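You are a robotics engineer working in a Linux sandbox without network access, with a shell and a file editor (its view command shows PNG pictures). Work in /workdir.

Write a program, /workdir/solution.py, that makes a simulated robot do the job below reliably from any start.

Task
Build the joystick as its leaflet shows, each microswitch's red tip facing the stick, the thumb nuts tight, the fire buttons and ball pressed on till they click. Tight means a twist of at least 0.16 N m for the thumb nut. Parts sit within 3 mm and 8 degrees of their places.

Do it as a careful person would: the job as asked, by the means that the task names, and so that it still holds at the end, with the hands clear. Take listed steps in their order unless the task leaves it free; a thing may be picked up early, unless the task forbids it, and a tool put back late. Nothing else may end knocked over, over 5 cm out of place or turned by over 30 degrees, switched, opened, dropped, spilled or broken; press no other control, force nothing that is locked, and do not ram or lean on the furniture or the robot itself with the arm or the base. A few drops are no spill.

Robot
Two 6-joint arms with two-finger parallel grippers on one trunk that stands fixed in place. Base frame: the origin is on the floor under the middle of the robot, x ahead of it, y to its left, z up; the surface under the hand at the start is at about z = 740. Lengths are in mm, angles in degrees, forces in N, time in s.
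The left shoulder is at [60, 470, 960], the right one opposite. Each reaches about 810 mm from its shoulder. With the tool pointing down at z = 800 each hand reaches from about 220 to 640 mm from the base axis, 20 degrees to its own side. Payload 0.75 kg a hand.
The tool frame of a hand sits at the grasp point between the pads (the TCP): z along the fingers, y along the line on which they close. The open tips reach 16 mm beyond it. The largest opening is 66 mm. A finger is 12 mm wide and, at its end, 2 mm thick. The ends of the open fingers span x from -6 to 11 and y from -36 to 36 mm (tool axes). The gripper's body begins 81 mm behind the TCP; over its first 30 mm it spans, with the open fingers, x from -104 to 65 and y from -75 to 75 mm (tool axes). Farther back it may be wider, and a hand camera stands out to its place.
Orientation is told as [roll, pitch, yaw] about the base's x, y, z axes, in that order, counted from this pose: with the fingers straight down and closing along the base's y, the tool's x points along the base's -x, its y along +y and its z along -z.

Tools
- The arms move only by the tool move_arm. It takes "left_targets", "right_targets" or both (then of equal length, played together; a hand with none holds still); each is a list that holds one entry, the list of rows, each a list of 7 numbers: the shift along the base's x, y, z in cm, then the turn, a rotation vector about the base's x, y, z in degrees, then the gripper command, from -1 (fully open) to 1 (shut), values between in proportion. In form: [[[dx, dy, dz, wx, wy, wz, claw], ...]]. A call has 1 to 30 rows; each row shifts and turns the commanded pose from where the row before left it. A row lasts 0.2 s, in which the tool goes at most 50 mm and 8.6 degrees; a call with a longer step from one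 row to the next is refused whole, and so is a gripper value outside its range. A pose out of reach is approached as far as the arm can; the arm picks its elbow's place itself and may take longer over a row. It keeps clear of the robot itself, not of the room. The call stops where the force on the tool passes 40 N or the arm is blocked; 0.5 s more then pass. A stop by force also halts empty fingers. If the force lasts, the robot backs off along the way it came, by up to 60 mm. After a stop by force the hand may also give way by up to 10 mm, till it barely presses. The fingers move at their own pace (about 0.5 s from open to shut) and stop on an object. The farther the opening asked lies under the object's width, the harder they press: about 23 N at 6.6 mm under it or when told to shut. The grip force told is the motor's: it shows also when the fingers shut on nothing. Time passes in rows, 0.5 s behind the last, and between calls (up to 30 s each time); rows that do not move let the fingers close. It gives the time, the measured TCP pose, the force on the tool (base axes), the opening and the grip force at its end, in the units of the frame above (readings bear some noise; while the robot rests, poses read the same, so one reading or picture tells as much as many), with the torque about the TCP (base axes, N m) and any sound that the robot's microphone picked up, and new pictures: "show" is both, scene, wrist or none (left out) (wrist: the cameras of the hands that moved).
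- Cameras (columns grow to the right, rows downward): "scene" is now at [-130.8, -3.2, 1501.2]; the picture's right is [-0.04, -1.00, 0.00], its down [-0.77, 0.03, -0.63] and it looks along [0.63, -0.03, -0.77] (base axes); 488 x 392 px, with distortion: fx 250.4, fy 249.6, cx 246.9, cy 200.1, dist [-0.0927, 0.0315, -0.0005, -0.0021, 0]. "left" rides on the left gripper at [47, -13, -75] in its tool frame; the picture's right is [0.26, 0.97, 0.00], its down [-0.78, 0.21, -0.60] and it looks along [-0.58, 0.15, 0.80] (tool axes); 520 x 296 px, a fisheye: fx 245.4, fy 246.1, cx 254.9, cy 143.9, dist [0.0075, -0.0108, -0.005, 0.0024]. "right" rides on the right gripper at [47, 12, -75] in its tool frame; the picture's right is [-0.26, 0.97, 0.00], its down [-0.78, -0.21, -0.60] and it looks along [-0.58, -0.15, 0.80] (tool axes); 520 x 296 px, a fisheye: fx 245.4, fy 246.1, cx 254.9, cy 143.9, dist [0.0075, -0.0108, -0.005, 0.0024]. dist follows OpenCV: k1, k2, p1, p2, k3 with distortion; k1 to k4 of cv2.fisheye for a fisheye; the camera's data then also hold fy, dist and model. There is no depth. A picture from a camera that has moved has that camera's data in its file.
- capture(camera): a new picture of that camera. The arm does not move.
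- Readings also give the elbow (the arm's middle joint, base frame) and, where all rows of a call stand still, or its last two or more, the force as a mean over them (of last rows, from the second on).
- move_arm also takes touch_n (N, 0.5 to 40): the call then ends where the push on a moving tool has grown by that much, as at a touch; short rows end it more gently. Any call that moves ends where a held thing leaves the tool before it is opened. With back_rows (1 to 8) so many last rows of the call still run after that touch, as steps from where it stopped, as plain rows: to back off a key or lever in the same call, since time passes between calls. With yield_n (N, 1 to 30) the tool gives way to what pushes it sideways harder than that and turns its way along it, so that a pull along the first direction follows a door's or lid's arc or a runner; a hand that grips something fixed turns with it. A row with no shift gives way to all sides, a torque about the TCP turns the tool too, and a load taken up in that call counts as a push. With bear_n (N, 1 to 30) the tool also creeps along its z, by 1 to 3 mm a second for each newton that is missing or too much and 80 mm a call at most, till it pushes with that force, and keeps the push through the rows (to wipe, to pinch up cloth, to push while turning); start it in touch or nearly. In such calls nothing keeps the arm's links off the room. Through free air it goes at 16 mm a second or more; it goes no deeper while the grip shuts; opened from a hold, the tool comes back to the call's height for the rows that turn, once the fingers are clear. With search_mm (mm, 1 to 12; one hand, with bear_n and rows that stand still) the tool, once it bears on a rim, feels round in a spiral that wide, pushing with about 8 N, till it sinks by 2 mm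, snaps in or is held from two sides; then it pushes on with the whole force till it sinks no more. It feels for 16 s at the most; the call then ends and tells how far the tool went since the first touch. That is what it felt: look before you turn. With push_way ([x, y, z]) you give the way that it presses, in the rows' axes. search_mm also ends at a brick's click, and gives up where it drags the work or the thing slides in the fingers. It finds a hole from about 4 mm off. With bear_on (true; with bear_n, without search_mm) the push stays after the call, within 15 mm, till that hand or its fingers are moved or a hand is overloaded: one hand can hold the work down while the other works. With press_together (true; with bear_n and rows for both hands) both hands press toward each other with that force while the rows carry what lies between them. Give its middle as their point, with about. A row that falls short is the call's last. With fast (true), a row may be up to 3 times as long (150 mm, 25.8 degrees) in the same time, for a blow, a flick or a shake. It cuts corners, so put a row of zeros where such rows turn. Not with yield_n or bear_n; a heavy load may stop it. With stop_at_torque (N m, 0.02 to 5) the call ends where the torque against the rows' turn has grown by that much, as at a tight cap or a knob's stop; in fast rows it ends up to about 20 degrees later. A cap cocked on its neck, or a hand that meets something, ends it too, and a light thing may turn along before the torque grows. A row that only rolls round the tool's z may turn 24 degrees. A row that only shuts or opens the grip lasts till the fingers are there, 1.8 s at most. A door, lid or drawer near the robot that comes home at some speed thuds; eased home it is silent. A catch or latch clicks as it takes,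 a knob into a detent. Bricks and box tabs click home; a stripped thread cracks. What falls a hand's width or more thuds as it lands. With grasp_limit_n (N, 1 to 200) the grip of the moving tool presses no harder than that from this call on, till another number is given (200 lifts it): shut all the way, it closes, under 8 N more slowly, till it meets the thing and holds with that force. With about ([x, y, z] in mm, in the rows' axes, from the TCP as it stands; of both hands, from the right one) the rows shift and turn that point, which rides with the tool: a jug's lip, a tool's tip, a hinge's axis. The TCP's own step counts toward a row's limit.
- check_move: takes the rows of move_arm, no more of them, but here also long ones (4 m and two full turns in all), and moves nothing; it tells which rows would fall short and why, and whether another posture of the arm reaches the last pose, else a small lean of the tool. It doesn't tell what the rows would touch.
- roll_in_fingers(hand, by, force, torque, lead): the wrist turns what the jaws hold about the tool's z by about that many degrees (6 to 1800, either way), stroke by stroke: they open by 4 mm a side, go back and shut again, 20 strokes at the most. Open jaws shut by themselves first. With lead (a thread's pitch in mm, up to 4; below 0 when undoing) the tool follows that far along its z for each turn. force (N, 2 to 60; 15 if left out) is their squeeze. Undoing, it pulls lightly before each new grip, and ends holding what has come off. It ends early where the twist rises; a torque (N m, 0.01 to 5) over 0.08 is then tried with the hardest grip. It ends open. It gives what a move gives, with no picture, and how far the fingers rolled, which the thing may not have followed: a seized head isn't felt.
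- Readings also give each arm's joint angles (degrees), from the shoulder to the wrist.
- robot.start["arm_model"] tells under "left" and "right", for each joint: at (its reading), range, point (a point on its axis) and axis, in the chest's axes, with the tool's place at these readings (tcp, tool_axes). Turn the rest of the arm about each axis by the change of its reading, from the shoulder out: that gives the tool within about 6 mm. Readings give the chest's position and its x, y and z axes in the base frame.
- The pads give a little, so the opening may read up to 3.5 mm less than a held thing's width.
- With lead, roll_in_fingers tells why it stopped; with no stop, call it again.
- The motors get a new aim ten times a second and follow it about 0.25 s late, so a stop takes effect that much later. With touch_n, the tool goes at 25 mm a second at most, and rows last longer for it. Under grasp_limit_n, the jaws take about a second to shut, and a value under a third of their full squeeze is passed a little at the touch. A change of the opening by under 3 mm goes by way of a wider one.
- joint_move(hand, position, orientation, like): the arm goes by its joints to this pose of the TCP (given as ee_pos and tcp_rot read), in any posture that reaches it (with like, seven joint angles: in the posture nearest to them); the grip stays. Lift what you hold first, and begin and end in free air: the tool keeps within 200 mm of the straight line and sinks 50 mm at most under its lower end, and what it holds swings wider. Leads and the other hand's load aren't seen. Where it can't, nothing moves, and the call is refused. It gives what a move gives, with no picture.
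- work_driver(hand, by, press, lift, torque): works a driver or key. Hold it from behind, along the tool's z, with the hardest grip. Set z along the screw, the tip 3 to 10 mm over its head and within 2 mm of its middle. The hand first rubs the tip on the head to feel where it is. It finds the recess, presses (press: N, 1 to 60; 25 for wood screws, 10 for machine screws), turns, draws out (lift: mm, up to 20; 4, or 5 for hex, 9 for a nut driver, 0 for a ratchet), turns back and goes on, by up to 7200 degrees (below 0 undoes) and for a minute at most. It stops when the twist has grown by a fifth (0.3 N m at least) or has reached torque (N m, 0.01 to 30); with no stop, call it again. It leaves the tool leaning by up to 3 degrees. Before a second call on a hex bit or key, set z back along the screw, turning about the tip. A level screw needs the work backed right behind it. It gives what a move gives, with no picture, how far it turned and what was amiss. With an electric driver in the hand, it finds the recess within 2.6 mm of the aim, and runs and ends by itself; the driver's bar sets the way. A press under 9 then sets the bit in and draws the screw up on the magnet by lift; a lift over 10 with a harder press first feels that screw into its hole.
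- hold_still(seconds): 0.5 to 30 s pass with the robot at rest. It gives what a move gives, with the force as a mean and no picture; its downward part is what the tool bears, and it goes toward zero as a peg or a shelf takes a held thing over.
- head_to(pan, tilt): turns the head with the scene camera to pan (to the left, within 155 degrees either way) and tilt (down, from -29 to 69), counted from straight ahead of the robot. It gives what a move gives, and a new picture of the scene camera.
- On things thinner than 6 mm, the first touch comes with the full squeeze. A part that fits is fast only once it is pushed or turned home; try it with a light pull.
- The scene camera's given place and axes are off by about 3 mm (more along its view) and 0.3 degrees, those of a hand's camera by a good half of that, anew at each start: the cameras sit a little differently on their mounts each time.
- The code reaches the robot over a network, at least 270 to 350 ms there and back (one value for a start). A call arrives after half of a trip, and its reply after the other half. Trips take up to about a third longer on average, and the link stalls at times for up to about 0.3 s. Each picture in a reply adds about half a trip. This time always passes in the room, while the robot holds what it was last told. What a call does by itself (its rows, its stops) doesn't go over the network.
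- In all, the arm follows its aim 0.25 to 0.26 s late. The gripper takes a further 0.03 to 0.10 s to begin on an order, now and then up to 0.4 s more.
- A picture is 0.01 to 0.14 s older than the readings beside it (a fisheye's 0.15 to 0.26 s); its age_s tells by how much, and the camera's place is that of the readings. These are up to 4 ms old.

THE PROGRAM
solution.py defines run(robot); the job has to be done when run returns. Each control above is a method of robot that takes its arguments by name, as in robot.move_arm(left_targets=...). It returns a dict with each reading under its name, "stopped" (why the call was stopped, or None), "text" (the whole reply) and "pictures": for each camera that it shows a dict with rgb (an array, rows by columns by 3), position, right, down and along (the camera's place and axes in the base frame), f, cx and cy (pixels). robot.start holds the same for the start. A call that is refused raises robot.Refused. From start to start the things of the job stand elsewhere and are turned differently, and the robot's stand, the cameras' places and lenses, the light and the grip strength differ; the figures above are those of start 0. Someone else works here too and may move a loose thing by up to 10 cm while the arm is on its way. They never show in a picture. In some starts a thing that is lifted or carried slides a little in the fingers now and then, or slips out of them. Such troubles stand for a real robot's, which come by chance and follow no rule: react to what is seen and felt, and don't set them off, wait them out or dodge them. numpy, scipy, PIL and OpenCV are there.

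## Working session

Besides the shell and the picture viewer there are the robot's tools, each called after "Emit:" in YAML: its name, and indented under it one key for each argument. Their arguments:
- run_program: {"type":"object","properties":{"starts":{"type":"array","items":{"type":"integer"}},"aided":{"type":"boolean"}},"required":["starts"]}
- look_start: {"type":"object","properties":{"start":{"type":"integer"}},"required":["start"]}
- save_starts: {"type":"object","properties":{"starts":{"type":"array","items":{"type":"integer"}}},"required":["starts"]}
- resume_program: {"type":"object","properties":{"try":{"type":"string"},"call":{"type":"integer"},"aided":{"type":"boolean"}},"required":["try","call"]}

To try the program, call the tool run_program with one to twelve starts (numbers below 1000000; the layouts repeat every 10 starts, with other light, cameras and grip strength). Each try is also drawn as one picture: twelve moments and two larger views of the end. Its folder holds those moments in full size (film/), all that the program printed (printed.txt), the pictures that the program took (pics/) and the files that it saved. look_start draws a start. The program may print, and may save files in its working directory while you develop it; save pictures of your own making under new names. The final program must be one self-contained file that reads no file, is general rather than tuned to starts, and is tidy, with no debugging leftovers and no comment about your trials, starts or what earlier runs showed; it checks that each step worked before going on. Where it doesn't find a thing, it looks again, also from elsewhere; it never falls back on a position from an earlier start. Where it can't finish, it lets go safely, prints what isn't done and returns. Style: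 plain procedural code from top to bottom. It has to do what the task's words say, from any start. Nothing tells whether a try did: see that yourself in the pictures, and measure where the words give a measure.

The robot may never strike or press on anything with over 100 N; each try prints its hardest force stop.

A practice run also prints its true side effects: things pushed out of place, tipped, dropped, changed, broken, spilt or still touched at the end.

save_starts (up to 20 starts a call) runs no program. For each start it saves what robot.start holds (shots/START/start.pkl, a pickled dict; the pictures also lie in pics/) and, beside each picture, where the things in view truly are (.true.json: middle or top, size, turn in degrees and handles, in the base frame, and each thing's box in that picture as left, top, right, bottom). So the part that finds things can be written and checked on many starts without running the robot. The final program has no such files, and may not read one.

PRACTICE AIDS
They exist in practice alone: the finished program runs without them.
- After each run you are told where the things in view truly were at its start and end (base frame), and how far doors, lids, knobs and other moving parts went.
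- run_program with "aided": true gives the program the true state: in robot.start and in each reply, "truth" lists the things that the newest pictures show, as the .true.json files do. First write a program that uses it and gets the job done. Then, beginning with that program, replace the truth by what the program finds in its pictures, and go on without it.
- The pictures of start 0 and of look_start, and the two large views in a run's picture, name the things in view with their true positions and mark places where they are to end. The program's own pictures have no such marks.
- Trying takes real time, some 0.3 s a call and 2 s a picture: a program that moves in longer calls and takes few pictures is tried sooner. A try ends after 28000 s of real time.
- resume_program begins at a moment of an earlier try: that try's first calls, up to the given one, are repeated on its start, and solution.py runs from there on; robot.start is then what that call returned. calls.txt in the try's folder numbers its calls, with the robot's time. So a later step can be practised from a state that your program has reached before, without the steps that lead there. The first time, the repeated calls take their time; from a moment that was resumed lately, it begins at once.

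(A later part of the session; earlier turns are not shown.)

View /workdir/tmp/a.png

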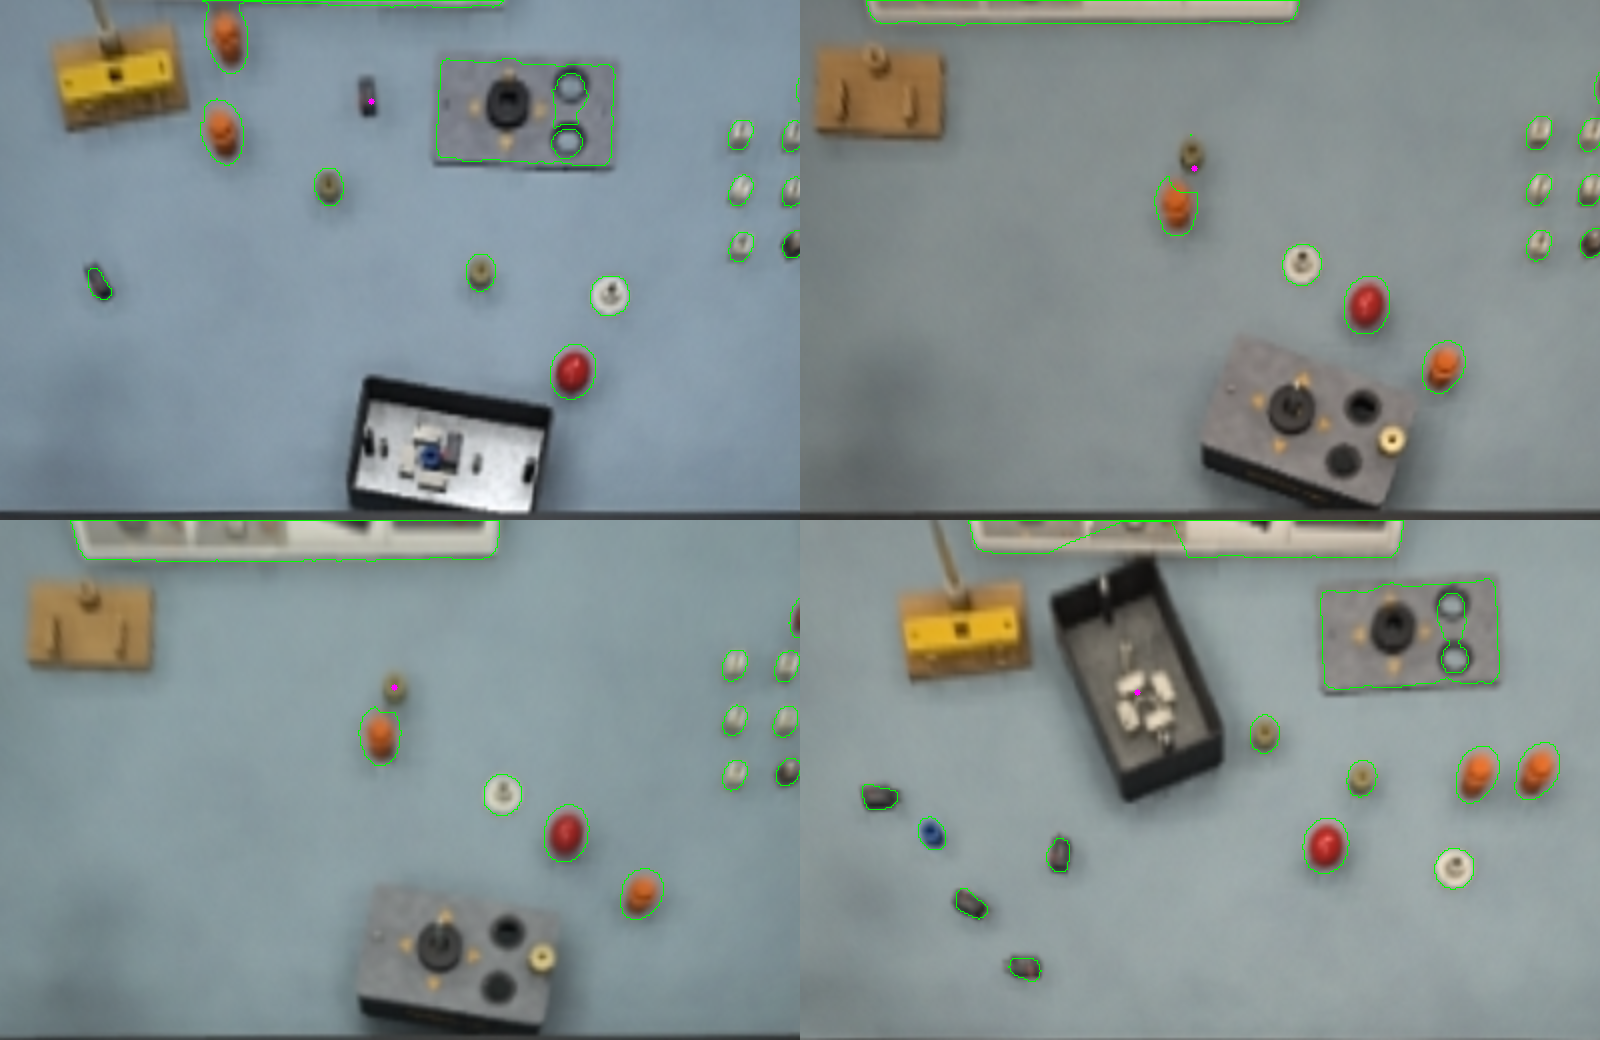

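```bash
cd /workdir && wc -l src/*.py && ls dev runs 2>/dev/null | head -80
```

```text
   75 src/a_pose.py
  225 src/b_arm.py
  199 src/c_edge.py
  100 src/d_things.py
  141 src/e_sight.py
  216 src/f_room.py
  117 src/g_plan.py
  188 src/h_take.py
  125 src/i_setup.py
  139 src/j_fit.py
  162 src/k_finish.py
  134 src/l_job.py
 1821 total
dev:
arm0.py
base.py
c1.py
c2.py
c3.py
calib.py
dbg.py
e1.py
e2.py
e3.py
errs.py
f1.py
f2.py
f3.py
fake.py
held.py
held2.py
heldstat.py
k1.py
k2.py
k3.py
last.sh
lay.py
lg.sh
lib.py
m1.py
m2.py
m3.py
m4.py
mont.py
mv.py
mv2.py
mv3.py
mv4.py
mv5.py
o1.py
o2.py
offl.py
p1.py
p2.py
picks.py
plan.py
r1.py
r2.py
r3.py
r4.py
r5.py
r6.py
r7.py
r8.py
r9.py
refit.py
shape.py
show.py
sub.py
sum.sh
t1.py
t2.py
t7.py
top.py
track.py
u1.py
u2.py
v1.py
v2.py
v3.py
v4.py
vis0.py
x1.py
x2.py

runs:
002_start1
003_start0
004_start0
005_start13
005_start3
006_start1
007_start1
```

```bash
cd /workdir && cat src/a_pose.py src/b_arm.py src/c_edge.py src/d_things.py
```

```text
"""Builds the joystick of the leaflet. Lengths are in mm, angles in degrees, poses 4 x 4 in the base frame."""
import itertools

import cv2
import numpy as np
from scipy.optimize import least_squares
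from scipy.spatial.transform import Rotation

TABLE = 740.0
HANDS = ("left", "right")
OTHER = dict(left="right", right="left")
UP = np.array([0.0, 0.0, 1.0])


class Trouble(Exception):
    """A step did not work."""


# ------------------------------------------------------------------------------------------ poses

def frame(shift=(0, 0, 0), turn=(0, 0, 0)):
    """The pose of a shift and a rotation vector."""
    T = np.eye(4)
    T[:3, :3] = cv2.Rodrigues(np.radians(np.array(turn, float)))[0]
    T[:3, 3] = shift
    return T


def flat(x, y, z=0.0, yaw=0.0):
    return frame((x, y, z), (0, 0, yaw))


def inv(T):
    out = np.eye(4)
    out[:3, :3] = T[:3, :3].T
    out[:3, 3] = -T[:3, :3].T @ T[:3, 3]
    return out


def apply(T, points):
    return np.asarray(points, float) @ T[:3, :3].T + T[:3, 3]


def turn_of(T):
    return Rotation.from_matrix(T[:3, :3]).as_rotvec(degrees=True)


def six(T):
    return np.r_[T[:3, 3], turn_of(T)]


def yaw_of(T):
    return np.degrees(np.arctan2(T[1, 0], T[0, 0]))


def tilt_of(T):
    return np.degrees(np.arccos(np.clip(T[2, 2], -1, 1)))


def raised(T, height):
    return flat(0, 0, height) @ T


def wrap(angle):
    return (angle + 180) % 360 - 180


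def norm(v):
    return float(np.linalg.norm(v))


def unit(v):
    return v / (np.linalg.norm(v, axis=-1, keepdims=True) + 1e-12)


# ------------------------------------------------------------------------------------------- arms
# An arm's six angles: heading, pitch of the upper arm, elbow bend, forearm roll, wrist bend, tool roll.

FRICTION = np.array([0.15, 1.3, 0.45, 0.14, 0.24, 0.19])   # how far a joint trails its command
SOFTNESS = np.array([0.3, 0.3, 0.15, 0.55, 0.55, 0.55])    # how far it gives way, degrees per N m
FINGERS_DOWN = np.diag([-1.0, 1.0, -1.0, 1.0])
TIP = (4.2, 0.0, 16.5)   # the middle between the fingertips, in the tool frame
arms = {}
now = {}


def spin(axis, angle):
    """Rotation matrices about one of the axes, for an array of angles."""
    c, s = np.cos(np.radians(angle)), np.sin(np.radians(angle))
    i, j = (axis + 1) % 3, (axis + 2) % 3
    R = np.zeros(np.shape(angle) + (3, 3))
    R[..., axis, axis], R[..., i, i], R[..., j, j], R[..., i, j], R[..., j, i] = 1, c, c, -s, s
    return R


def links(hand, q):
    """Elbow, wrist and tool pose at joint angles q (one set or many)."""
    arm, q = arms[hand], np.asarray(q, float)
    upper = spin(2, q[..., 0]) @ spin(1, q[..., 1])
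    fore = upper @ spin(1, q[..., 2])
    R = fore @ spin(0, q[..., 3]) @ spin(1, q[..., 4]) @ spin(0, q[..., 5]) @ spin(1, 90.0)
    elbow = arm["shoulder"] + arm["lengths"][0] * upper[..., 0]
    wrist = elbow + arm["lengths"][1] * fore[..., 0]
    T = np.zeros(q.shape[:-1] + (4, 4))
    T[..., :3, :3], T[..., :3, 3], T[..., 3, 3] = R, wrist + arm["lengths"][2] * R[..., 2], 1
    return elbow, wrist, T


def forward(hand, q):
    return links(hand, q)[2]


def solve(hand, T):
    """Joint angles for tool poses; the elbow's bend is negative where the arm is too short."""
    a, b, c = arms[hand]["lengths"]
    v = T[..., :3, 3] - c * T[..., :3, 2] - arms[hand]["shoulder"]
    span = np.linalg.norm(v, axis=-1)
    bend = np.arccos(np.clip((span**2 - a * a - b * b) / (2 * a * b), -1, 1))
    heading = np.degrees(np.arctan2(v[..., 1], v[..., 0]))
    pitch = np.degrees(-np.arcsin(v[..., 2] / span) - np.arctan2(b * np.sin(bend), a + b * np.cos(bend)))
    bend = np.degrees(bend)
    M = np.swapaxes(spin(2, heading) @ spin(1, pitch + bend), -1, -2) @ T[..., :3, :3] @ spin(1, -90.0)
    wrist = np.degrees([np.arctan2(M[..., 1, 0], -M[..., 2, 0]), np.arccos(np.clip(M[..., 0, 0], -1, 1)),
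                        np.arctan2(M[..., 0, 1], M[..., 0, 2])])
    return np.stack([heading, pitch, bend - np.maximum(span - a - b, 0), *wrist], -1)


def jacobian(hand, q, point=(0, 0, 0)):
    """Shift of a point that rides with the tool, and turn of the tool, per degree of each joint."""
    T = forward(hand, q + np.vstack([np.zeros(6), 0.01 * np.eye(6)]))
    return np.array([np.r_[apply(M, point) - apply(T[0], point), turn_of(M @ inv(T[0]))] for M in T[1:]]).T / 0.01


def read_pose(hand):
    T = frame(now["reply"][hand + "_ee_pos"])
    T[:3, :3] = Rotation.from_euler("xyz", now["reply"][hand + "_tcp_rot"], degrees=True).as_matrix()
    return T @ FINGERS_DOWN


def read_joints(hand):
    return solve(hand, read_pose(hand))


def joints(hand):
    """The true joint angles: the motors' readings plus their calibrated offsets."""
    return read_joints(hand) + arms[hand]["offset"]


def tool(hand):
    return forward(hand, joints(hand))


def opening(hand):
    return now["reply"][hand + "_gripper_width"]


def set_up_arm(hand):
    start = now["robot"].start
    model = start["arm_model"][hand]
    point = np.array(model["point"] + [model["tcp"]])[[1, 3, 5, 7]]
    arms[hand] = arm = dict(shoulder=point[0] + np.round(start["chest position"], -1), side=np.sign(point[0, 1]),
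                            lengths=np.linalg.norm(np.diff(point, axis=0), axis=1), offset=np.zeros(6), claw=-1.0, held=None)
    arm["causes"] = np.r_[5, 5, 0, 0, 2, FRICTION, np.zeros(6)]
    arm["doubt"] = np.diag(np.r_[np.zeros(6), 25, 25, 1, 1, 4, np.square(0.3 * FRICTION), np.full(6, 0.04)])
    lose_command(hand)
    limits = np.delete(np.array(model["range"]), 2, 0)
    zero = (arm["command"] - np.delete(model["at"], 2)) * [0, 1, 1, 0, 1, 0]
    arm["low"], arm["high"] = limits[:, 0] + zero, limits[:, 1] + zero
    arm["low"][2], arm["low"][4] = 12, 8


def slack(hand, q):
    """How many degrees true joint angles keep from the nearest limit."""
    arm = arms[hand]
    reading = q - arm["offset"]
    return np.minimum(reading - arm["low"], arm["high"] - reading).min(-1)


def call(name, **arguments):
    try:
        reply = getattr(now["robot"], name)(**arguments)
    except now["robot"].Refused as refusal:
        raise Trouble(f"the robot refused a call: {refusal}") from None
    now["reply"] = {**now["reply"], **reply}
    now["clicks"] += any(sound in str(reply.get("heard")) for sound in ("click", "snap"))
    return now["reply"]


def drive(hand, commands, pace=1.0, **options):
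    """Play commanded joint angles, in rows short enough for the arm. Tells whether they all ran."""
    arm = arms[hand]
    rows = []
    for q in np.clip(commands, arm["low"] - 3, arm["high"] - 0.2):
        longest = [12, 12, np.clip((min(q[2], arm["command"][2]) - 25) / 4, 1.5, 12), 12, 12, 12]
        for count in range(1 + int(np.abs((q - arm["command"]) / longest).max()), 400):
            T = forward(hand, np.linspace(arm["command"], q, count + 1))
            shift = np.diff(T[:, :3, 3], axis=0)
            turn = Rotation.from_matrix(T[1:, :3, :3] @ np.swapaxes(T[:-1, :3, :3], 1, 2)).as_rotvec(degrees=True)
            if np.linalg.norm(shift, axis=1).max() < 40 * pace and np.linalg.norm(turn, axis=1).max() < 8.4:
                break
        rows += np.c_[shift / 10, turn, np.full(count, arm["claw"])].tolist()
        arm["command"] = q
    for first in range(0, len(rows), 30):
        reply = call("move_arm", **{hand + "_targets": [rows[first:first + 30]]}, **options)
        if reply["stopped"] or "out of reach" in reply["text"]:
            lose_command(hand)
            if arm["held"] and "left the tool" in str(reply["stopped"]):
                lose_thing(hand)
            return False
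    return True


def lag_terms(hand, q, way):
    """How far each joint trails its command per unit of each cause: weights on the links, friction, drift."""
    here, there = (np.c_[elbow[:, 2], wrist[:, 2], 100 * T[:, 2, :3]] for elbow, wrist, T in (links(hand, [q]), links(hand, q + np.eye(6))))
    return np.c_[0.057 * SOFTNESS[:, None] * (there - here), np.diag(way), np.eye(6)]


def learn_lag(hand, way, travelled):
    """After a move through free air, refine the causes of lag and the commanded pose, as a Kalman filter does."""
    arm, q = arms[hand], read_joints(hand)
    per_offset = np.linalg.inv(jacobian(hand, q))
    per_offset[:, 3:] = per_offset[:, 3:] @ read_pose(hand)[:3, :3]
    H = np.c_[-per_offset, lag_terms(hand, q, way)]
    P = arm["doubt"] + np.diag(np.r_[np.zeros(17), 0.002 + 0.01 * np.minimum(travelled, 3)])
    gain = P @ H.T @ np.linalg.inv(H @ P @ H.T + np.diag(np.where(way, 0.1, 3 * FRICTION) ** 2))
    change = gain @ (arm["command"] - q - H[:, 6:] @ arm["causes"])
    arm["command"] = arm["command"] + per_offset @ change[:6]
    arm["causes"], arm["doubt"] = arm["causes"] + change[6:], P - gain @ H @ P


def lose_command(hand):
    """The robot has set its commanded pose anew, to about where the tool is."""
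    arms[hand]["command"] = read_joints(hand)
    arms[hand]["doubt"] += np.diag(np.r_[[64] * 3, [1] * 3, np.zeros(17)])


def lose_thing(hand):
    kind, arms[hand]["held"] = arms[hand]["held"]["kind"], None
    raise Trouble(f"the {kind} has slipped out of the fingers")


def step_to(hand, path, free=True, **options):
    """Go through true joint angles, each joint led by its lag."""
    arm = arms[hand]
    path = np.vstack([read_joints(hand), np.atleast_2d(path) - arm["offset"]])
    way, commands = np.zeros(6), []
    for before, q in zip(path, path[1:]):
        turns = np.where(np.abs(q - before) > 0.02, np.sign(q - before), way)
        led = [before] * bool(turns[1] != way[1] and np.abs(q - before).max() > 0.6)
        led += list(np.linspace(before, q, 2 + int(abs(q[2] - before[2]) / 15))[1:])
        commands += [angles + lag_terms(hand, angles, turns) @ arm["causes"] for angles in led]
        way = turns
    if not drive(hand, commands + commands[-1:], **options):
        return False
    if free:
        learn_lag(hand, way, np.ptp(path, axis=0))
    return True


def glide(hand, goal, **options):
    """Go to a tool pose along a straight line."""
    start = tool(hand)
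    change = six(inv(start) @ goal)
    count = 1 + int(norm(change[:3]) / 15)
    path = solve(hand, np.array([start @ frame(*np.split(change * k / count, 2)) for k in range(1, count + 1)]))
    path[:, 2] = np.maximum(path[:, 2], 8)
    return step_to(hand, path, **options)


def settle(hand, goal, within=0.6, point=TIP, tries=4):
    """Bring a point that rides with the tool to its place in the goal pose; the wrist makes the small amends."""
    for _ in range(tries):
        q = joints(hand)
        T = forward(hand, q)
        error = np.r_[apply(goal, point) - apply(T, point), turn_of(goal @ inv(T))]
        if norm(error[:2]) < within and abs(error[2]) < 0.4 + within and norm(error[3:]) < 0.6 + within:
            return True
        wanted = solve(hand, goal) - q
        free = np.abs(wanted) > [0.3, 0, 0.4, 0, 0, 0]
        free[1] = free[2] or abs(error[2]) > 0.7
        weight = np.array([1, 1, 1, 0.2, 0.2, 1])
        change = np.zeros(6)
        change[free] = np.linalg.lstsq(jacobian(hand, q, point)[:, free] * weight[:, None], error * weight, rcond=None)[0]
        step_to(hand, q + (wanted if np.abs(wanted).max() > 2 else change))
    return False


def claw_for(width):
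    return float(np.clip(1 - width / 33, -1, 1))


def set_fingers(hand, width):
    """Open or shut the fingers, with the arm at ease."""
    if arms[hand]["held"]:
        step_to(hand, joints(hand), free=False)
    arms[hand]["claw"] = claw_for(width)
    drive(hand, [arms[hand]["command"]])


# ------------------------------------------------------------------------- cameras and edge fitting

TABLE_COLOUR = (135, 155, 168)
BLACK, DARK, GREY, CREAM = (52, 50, 52), (15, 15, 15), (85, 82, 83), (205, 195, 175)
STEEL, SHINY, PLATE, BRASS = (170, 170, 170), (141, 140, 139), (125, 122, 128), (150, 140, 90)
RED, ORANGE, YELLOW, WOOD, BLUE = (200, 50, 45), (225, 110, 45), (220, 180, 35), (175, 135, 80), (50, 90, 160)


def project(pic, points):
    """Pixels of points in the base frame."""
    x, y, z = np.moveaxis(apply(inv(pic["pose"]), points), -1, 0)
    k = pic["dist"]
    if pic["model"] == "fisheye":
        r = np.hypot(x, y) + 1e-9
        t = np.minimum(np.arctan2(r, z), 1.5)
        s = t * (1 + k[0] * t**2 + k[1] * t**4 + k[2] * t**6 + k[3] * t**8) / r
        u, v = s * x, s * y
    else:
        x, y = x / np.maximum(z, 1), y / np.maximum(z, 1)
        r2 = x * x + y * y
        s = 1 + k[0] * r2 + k[1] * r2**2 + k[4] * r2**3
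        u = s * x + 2 * k[2] * x * y + k[3] * (r2 + 2 * x * x)
        v = s * y + k[2] * (r2 + 2 * y * y) + 2 * k[3] * x * y
    return np.stack([pic["f"] * u + pic["cx"], pic["fy"] * v + pic["cy"]], -1)


def rays(pic, pixels):
    """Directions, in the base frame, of the rays through pixels."""
    K = np.array([[pic["f"], 0, pic["cx"]], [0, pic["fy"], pic["cy"]], [0, 0, 1]])
    undistort = cv2.fisheye.undistortPoints if pic["model"] == "fisheye" else cv2.undistortPoints
    plane = undistort(np.array(pixels, float).reshape(-1, 1, 2), K, np.array(pic["dist"], float)).reshape(-1, 2)
    return unit(np.c_[plane, np.ones(len(plane))]) @ pic["pose"][:3, :3].T


def sample(image, pixels):
    pixels = pixels.astype(np.float32)
    return cv2.remap(image, pixels[..., 0], pixels[..., 1], cv2.INTER_LINEAR)


def block(x, y, half_x, half_y, z0, z1, colour, hole=None, corner=0.5, weight=1.0):
    return dict(form="block", at=np.array([x, y]), half=np.array([half_x, half_y]), z=(z0, z1),
                colour=colour, hole=hole, corner=corner, weight=weight)


def rod(x, y, radius, z0, z1, colour, hole=None, weight=1.0):
    return dict(form="rod", at=np.array([x, y]), half=radius, z=(z0, z1), colour=colour, hole=hole, weight=weight)


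def globe(radius, top, colour):
    return dict(rod(0, 0, radius, 0, top, colour), form="globe", middle=np.array([0, 0, top - radius]))


def crossing(offset, way, radius):
    """Where rays enter and leave a circle or a sphere about the origin."""
    a, b = (way * way).sum(1) + 1e-12, way @ offset
    disc = b * b - a * (offset @ offset - radius * radius)
    root = np.sqrt(np.maximum(disc, 0))
    return np.where(disc > 0, (-b - root) / a, np.inf), np.where(disc > 0, (-b + root) / a, -np.inf)


def side_span(solid, half, eye, way):
    """Where rays enter and leave a solid, its top and bottom left aside."""
    if solid["form"] == "globe":
        return crossing(eye - solid["middle"], way, half)
    offset = eye[:2] - solid["at"]
    if solid["form"] == "rod":
        return crossing(offset, way[:, :2], half)
    t0, t1 = (-np.array(half) - offset) / way[:, :2], (np.array(half) - offset) / way[:, :2]
    return np.minimum(t0, t1).max(1), np.maximum(t0, t1).min(1)


def cast(pic, bodies, pixels):
    """Range and rough colour that a list of (solids, pose) would show at pixels."""
    ways = rays(pic, pixels)
    depth, colour = np.full(len(ways), np.inf), np.tile(np.array(TABLE_COLOUR, float), (len(ways), 1))
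    for solids, T in bodies:
        eye, way = apply(inv(T), pic["pose"][:3, 3]), ways @ T[:3, :3] + 1e-12
        for s in solids:
            za, zb = (s["z"][0] - eye[2]) / way[:, 2], (s["z"][1] - eye[2]) / way[:, 2]
            face = np.minimum(za, zb)
            t0, t1 = side_span(s, s["half"], eye, way)
            t0, t1 = np.maximum(t0, face), np.minimum(t1, np.maximum(za, zb))
            if s["hole"] is not None:
                h0, h1 = side_span(s, s["hole"], eye, way)
                t0 = np.where((h0 < t0) & (t0 < h1), h1, t0)
            hit = (t0 < t1) & (t0 > 0) & (t0 < depth)
            depth[hit] = t0[hit]
            colour[hit] = np.where(t0[hit] == face[hit], 1.0, 0.8 if s["form"] == "globe" else 0.5)[:, None] * s["colour"]
    return depth, colour


def segment(a, b, step):
    a, b = np.array(a, float), np.array(b, float)
    count = max(1, int(norm(b - a) / step))
    return a + (b - a) * ((np.arange(count) + 0.5) / count)[:, None], np.tile(unit(b - a), (count, 1))


def circle(middle, radius, step, u=(1, 0, 0), v=(0, 1, 0)):
    a = np.linspace(0, 2 * np.pi, max(8, int(6.3 * radius / step)), endpoint=False)[:, None]
    return middle + radius * (np.cos(a) * u + np.sin(a) * v), np.cos(a) * v - np.sin(a) * u


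def edges_of(solid, eye, step):
    """Runs of points and directions along the edges of a solid, as seen from eye."""
    (x, y), (z0, z1), size = solid["at"], solid["z"], solid["half"]
    if solid["form"] == "globe":
        to_eye = eye - solid["middle"]
        part, u = (size / norm(to_eye)) ** 2, unit(np.cross(to_eye, (1, 0.3, 0)))
        return [circle(solid["middle"] + part * to_eye, size * np.sqrt(1 - part), step, u, unit(np.cross(to_eye, u)))]
    runs = []
    for half in [size] if solid["hole"] is None else [size, solid["hole"]]:
        for z in (z1, z0) if z1 - z0 > 1.5 else (z1,):
            if solid["form"] == "rod":
                runs.append(circle((x, y, z), half, step))
                continue
            (hx, hy), c = half, solid["corner"]
            for k in (-1, 1):
                runs.append(segment((x - hx + c, y + k * hy, z), (x + hx - c, y + k * hy, z), step))
                runs.append(segment((x + k * hx, y - hy + c, z), (x + k * hx, y + hy - c, z), step))
    if solid["form"] == "rod":
        dx, dy = eye[:2] - (x, y)
        angles = np.arctan2(dy, dx) + np.arccos(min(1.0, size / (np.hypot(dx, dy) + 1e-9))) * np.array([-1, 1])
        sides = size * np.c_[np.cos(angles), np.sin(angles)]
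    else:
        sides = size * np.array([(1, 1), (1, -1), (-1, 1), (-1, -1)]) if solid["corner"] < 1 else []
    if z1 - z0 >= 3:
        runs += [segment((x + dx, y + dy, z0 + 0.7), (x + dx, y + dy, z1 - 0.7), step) for dx, dy in sides]
    return runs


def normals(pic, points, ways):
    return unit(project(pic, points + 0.1 * ways) - project(pic, points))[:, ::-1] * (1, -1)


def visible_edges(pic, solids, T, others, step):
    """Edge points that a picture should show, with their weight, normal and expected change of colour."""
    eye = pic["pose"][:3, 3]
    runs = [(p, d, np.full(len(p), s["weight"])) for s in solids if s["weight"] for p, d in edges_of(s, apply(inv(T), eye), step)]
    points, ways, weight = (np.concatenate(column) for column in zip(*runs))
    keep = sample(pic["free"], project(pic, apply(T, points))[None])[0] == 255
    if keep.sum() < 8:
        return None
    points, ways, weight, X = points[keep], ways[keep], weight[keep], apply(T, points[keep])
    uv, across = project(pic, X), normals(pic, X, ways @ T[:3, :3].T)
    depth, colour = cast(pic, [(solids, T), *others], np.vstack([uv + k * across for k in (-0.2, 0.2, -1.6, 1.6)]))
    depth, colour = depth.reshape(4, -1), colour.reshape(4, -1, 3)
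    change, away = colour[1] - colour[0], np.linalg.norm(X - eye, axis=1)
    contrast = np.linalg.norm(change, axis=1)
    grazing = (ways[:, 2] != 0) * 3.0
    seen = (np.abs(depth[:2] - away).min(0) < 0.012 * away + grazing) & (contrast > 25)
    crowded = np.linalg.norm(colour[3] - colour[2] - change, axis=1) > 0.35 * contrast
    shiny = (colour[:2] == SHINY).all(2).any(0) & (colour[:2].mean(2).min(0) > 75)
    shiny |= np.isclose(unit(colour[:2]) @ unit(np.array(BRASS)), 1).any(0)
    if seen.sum() < 8:
        return None
    return points[seen], (weight * np.where(crowded, 0.25, 1.0))[seen], across[seen], unit(change[seen]), shiny[seen]


def contrasts(steps, change, shiny):
    """How well steps of colour match the expected change; on shiny metal any step does."""
    return np.where(shiny[:, None], np.linalg.norm(steps, axis=2), np.einsum("nsc,nc->ns", steps, change))


def find_edges(pic, uv, across, change, shiny, reach):
    """How far along its normal each expected edge truly lies (pixels), and how strong it is."""
    s = np.arange(-reach - 1, reach + 1.01, 0.5)
    profile = sample(pic["smooth"], uv[:, None] + across[:, None] * s[None, :, None])
    slope = contrasts(profile[:, 2:] - profile[:, :-2], change, shiny)
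    peak = (slope[:, 1:-1] >= slope[:, :-2]) & (slope[:, 1:-1] >= slope[:, 2:])
    score = peak * np.sqrt(np.maximum(slope[:, 1:-1], 0)) * np.exp(-0.5 * (s[2:-2] / (0.8 * reach)) ** 2)
    i, n = score.argmax(1) + 1, np.arange(len(uv))
    a, b, c = slope[n, i - 1], slope[n, i], slope[n, i + 1]
    return s[i + 1] + 0.25 * np.clip((a - c) / np.minimum(a - 2 * b + c, -1e-6), -1, 1), np.where(score.max(1) > 0, b, 0)


def fit(pic, solids, guess, doubt, reaches=(8, 5, 3, 2, 2), others=(), pivot=(0, 0, 0)):
    """Refine a pose by the edges in a picture. Doubt is how far the guess may be off, in its own axes about the pivot.

    Gives the pose, the share of the expected edges that were found, and the information that they carry."""
    T, hinge = guess, frame(pivot)
    step = max(1.0, max(np.max(s["half"]) for s in solids) / 40)
    for reach in reaches:
        edges = visible_edges(pic, solids, T, others, step)
        if edges is None:
            return guess, 0.0, np.zeros((6, 6))
        points, weight, across, change, shiny = edges
        uv = project(pic, apply(T, points))
        shift, strength = find_edges(pic, uv, across, change, shiny, reach)
        nudged = [apply(T @ hinge @ frame(e[:3], e[3:]), points - pivot) for e in 0.05 * np.eye(6)]
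        J = ((project(pic, np.array(nudged)) - uv) * across).sum(2).T / 0.05
        off, stiff, x = six(inv(guess @ hinge) @ T @ hinge), np.diag(1 / np.square(doubt)), np.zeros(6)
        trust = weight * np.clip((strength - 3) / 12, 0, 1) / max(0.6, 0.2 * reach) ** 2
        for scale in np.geomspace(reach, max(0.6, 0.18 * reach), 6):
            weighted = J.T * trust / (1 + ((shift - J @ x) / scale) ** 2) ** 2
            x = np.linalg.solve(weighted @ J + stiff, weighted @ shift - stiff @ off)
        T = T @ hinge @ frame(x[:3], x[3:]) @ inv(hinge)
    return T, (weight * (strength > 5) * (np.abs(shift - J @ x) < 0.9)).sum() / weight.sum(), weighted @ J


# ---------------------------------------------------------------------------- the joystick's parts

STICK = -18.0   # the stick's place along the case, whose x axis points to the buttons' end
GATE_HEIGHT = 18.0   # the gate plate lies this high on the rest, which is described in the plate's frame
SHAFT_ON_REST = flat(0, 40, -10)


def case_solids():
    solids = [block(0, 0, 92, 55, 3, 40, BLACK, hole=(89.1, 52.1), corner=7), block(0, 0, 87, 50, 7.5, 8.5, SHINY, corner=3),
              block(0, 0, 89.2, 52.2, 4, 5, (26, 25, 26), weight=0), rod(STICK, 0, 13.25, 8.5, 13.2, CREAM, hole=10.6)]
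    for quarter in range(4):
        (x, y, _), *pins = apply(flat(STICK, 0, 0, 90 * quarter), [(21.15, 6, 0), (15.5, -5, 0), (25.5, 17, 0)])
        solids.append(block(x, y, *np.roll((7.25, 14), quarter), 8.5, 20.1, CREAM))
        solids += [rod(x, y, 1.1, 20.1, 25.5, STEEL, weight=0.5) for x, y, _ in pins]
    for end in (-1, 1):
        solids += [rod(STICK + 46 * end, 0, 4.35, 8.5, 31, CREAM), rod(STICK + 46 * end, 0, 2.1, 31, 38.8, STEEL, weight=0.5),
                   rod(79 * end, 0, 5.1, 8.5, 40, BLACK), rod(79 * end, 0, 2.5, 40, 51.2, STEEL, weight=0.5)]
    return solids


SOLIDS = dict(
    case=case_solids(),
    bush=[rod(0, 0, 10, 1, 11.5, BLUE, hole=4.55)],
    switch=[block(0, 0, 8.05, 14.05, 0, 10.05, GREY, corner=1.2), rod(-5, -11, 1.45, 9.1, 10.12, DARK), rod(5, 11, 1.45, 9.1, 10.12, DARK),
            block(-5.2, -6, 1.8, 1.8, 9.1, 10.12, RED), block(-9, -6, 1, 2.2, 3, 7, RED),
            block(-3.5, 18, 0.8, 4, 4.7, 5.3, BRASS, weight=0.3), block(3.5, 18, 0.8, 4, 4.7, 5.3, BRASS, weight=0.3)],
    shaft=[rod(0, 0, 4.1, 0, 11, SHINY, weight=0.3), rod(0, 0, 9, 11, 18, CREAM), rod(0, 0, 4.1, 18, 68, SHINY), rod(0, 0, 3.2, 68, 80, SHINY)],
    gate=[block(0, 0, 54.6, 15.2, 0, 6, YELLOW, hole=(6.6, 6.6), corner=3), rod(-46, 0, 2.75, 5, 6.02, DARK), rod(46, 0, 2.75, 5, 6.02, DARK)],
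    rest=[block(0, 20, 62, 40, -18, -10, WOOD), rod(0, 40, 9, -10, 0.5, WOOD, weight=0),
          block(-35, 0, 4, 17, -10, 0, WOOD, weight=0), block(35, 0, 4, 17, -10, 0, WOOD, weight=0)],
    cover=[block(18, 0, 92.2, 55.1, 0, 4.3, PLATE, corner=7), rod(0, 0, 21.8, 4.3, 14, BLACK, hole=8.85),
           rod(-61, 0, 3.3, 3, 4.32, DARK, weight=0.3), rod(97, 0, 3.3, 3, 4.32, DARK, weight=0.3),
           rod(62, -27, 17, 3, 4.32, BLACK, hole=12.2), rod(62, 27, 17, 3, 4.32, BLACK, hole=12.2)],
    nut=[rod(0, 0, 7, 0, 4.2, BRASS, weight=0), rod(0, 0, 11.7, 4.2, 14.9, BRASS, hole=2.8)],
    button=[rod(0, 0, 11.4, 0, 17.5, ORANGE), rod(0, 0, 14.6, 17.5, 21.7, ORANGE), rod(0, 0, 10.55, 21.7, 28.8, ORANGE)],
    washer=[rod(0, 0, 18, 0, 2.5, CREAM, hole=4.95), rod(0, 0, 8.7, 2.5, 11.7, CREAM, hole=4.95)],
    ball=[globe(16.9, 32, RED)],
)
ROUND = ("bush", "shaft", "nut", "button", "washer", "ball")

# The leaflet's steps. Turns are those that a part may have on its seat. Heights count from the seat: the part comes
# in at clear, meets what guides it at entry, is in below home, and is lowered to release. The fingers then open by gap.
ANY_TURN = range(0, 360, 15)
STEPS = {kind: dict(zip(("seats", "turns", "clear", "entry", "home", "release", "gap"), step)) for kind, step in dict(
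    bush=([flat(STICK, 0, 8.5, 29)], range(0, 360, 90), 22, 4.7, 3.3, 0.8, 12),
    switch=([flat(STICK, 0, 0, 90 * k) @ flat(20.5, 6, 20.1) for k in range(4)], (0,), 20, 5.2, 2.0, 0, 3.2),
    shaft=([flat(STICK, 0, 9)], ANY_TURN, 30, 11.5, 3.0, 0, 14),
    gate=([flat(STICK, 0, 31)], (0, 180), 66, 7.8, 3.2, 1.5, 8),
    cover=([flat(STICK, 0, 40)], (0,), 57, 11.2, 3.0, 0, 14),
    nut=([flat(-79, 0, 44), flat(79, 0, 44)], ANY_TURN, 22, 7.2, 6.3, 5, 18),
    button=([flat(44, -27, 26.5), flat(44, 27, 26.5)], ANY_TURN, 30, 17.5, 12, 0, 16),
    washer=([flat(STICK, 0, 54)], ANY_TURN, 47, 35, 4.0, 0, 16),
    ball=([flat(STICK, 0, 77)], ANY_TURN, 24, 12, 10, 0, 18),
).items()}


def moved(solids, T):
    """Solids as seen from a frame in which they stand at T, a pose turned by quarters."""
    out = [dict(s, at=apply(T, (*s["at"], 0))[:2], z=tuple(np.add(s["z"], T[2, 3]))) for s in solids]
    for s in out:
        if s["form"] == "block" and abs(T[0, 0]) < 0.5:
            s["half"] = s["half"][::-1]
        if s["form"] == "globe":
            s["middle"] = apply(T, s["middle"])
    return out


def hull_points(solids):
    """Points all over the outside of solids."""
    points = []
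    for s in solids:
        for z in np.linspace(*s["z"], 7 if s["form"] == "globe" else 2 + int(np.ptp(s["z"]) / 20)):
            if s["form"] == "block":
                points += [(*(s["at"] + s["half"] * (u, v)), z) for u in np.linspace(-1, 1, 2 + int(s["half"][0] / 8))
                           for v in np.linspace(-1, 1, 2 + int(s["half"][1] / 8))]
            else:
                radius = s["half"] if s["form"] == "rod" else np.sqrt(max(1, s["half"] ** 2 - (z - s["middle"][2]) ** 2))
                points += list(circle((*s["at"], z), radius, 5)[0])
    return np.array(points)


HULL = {kind: hull_points(solids) for kind, solids in SOLIDS.items()}


def distance(solids, points):
    """Roughly how far points lie outside of solids."""
    x, y, z = np.moveaxis(points, -1, 0)
    nearest = np.full(x.shape, np.inf)
    for s in solids:
        dx, dy = np.abs(x - s["at"][0]), np.abs(y - s["at"][1])
        if s["form"] == "block":
            side = np.maximum(dx - s["half"][0], dy - s["half"][1])
            hole = -np.inf if s["hole"] is None else np.minimum(s["hole"][0] - dx, s["hole"][1] - dy)
        else:
            side = np.hypot(dx, dy) - s["half"]
            hole = -np.inf if s["hole"] is None else s["hole"] - s["half"] - side
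        nearest = np.minimum(nearest, np.maximum(np.maximum(side, hole), np.maximum(s["z"][0] - z, z - s["z"][1])))
    return nearest
```

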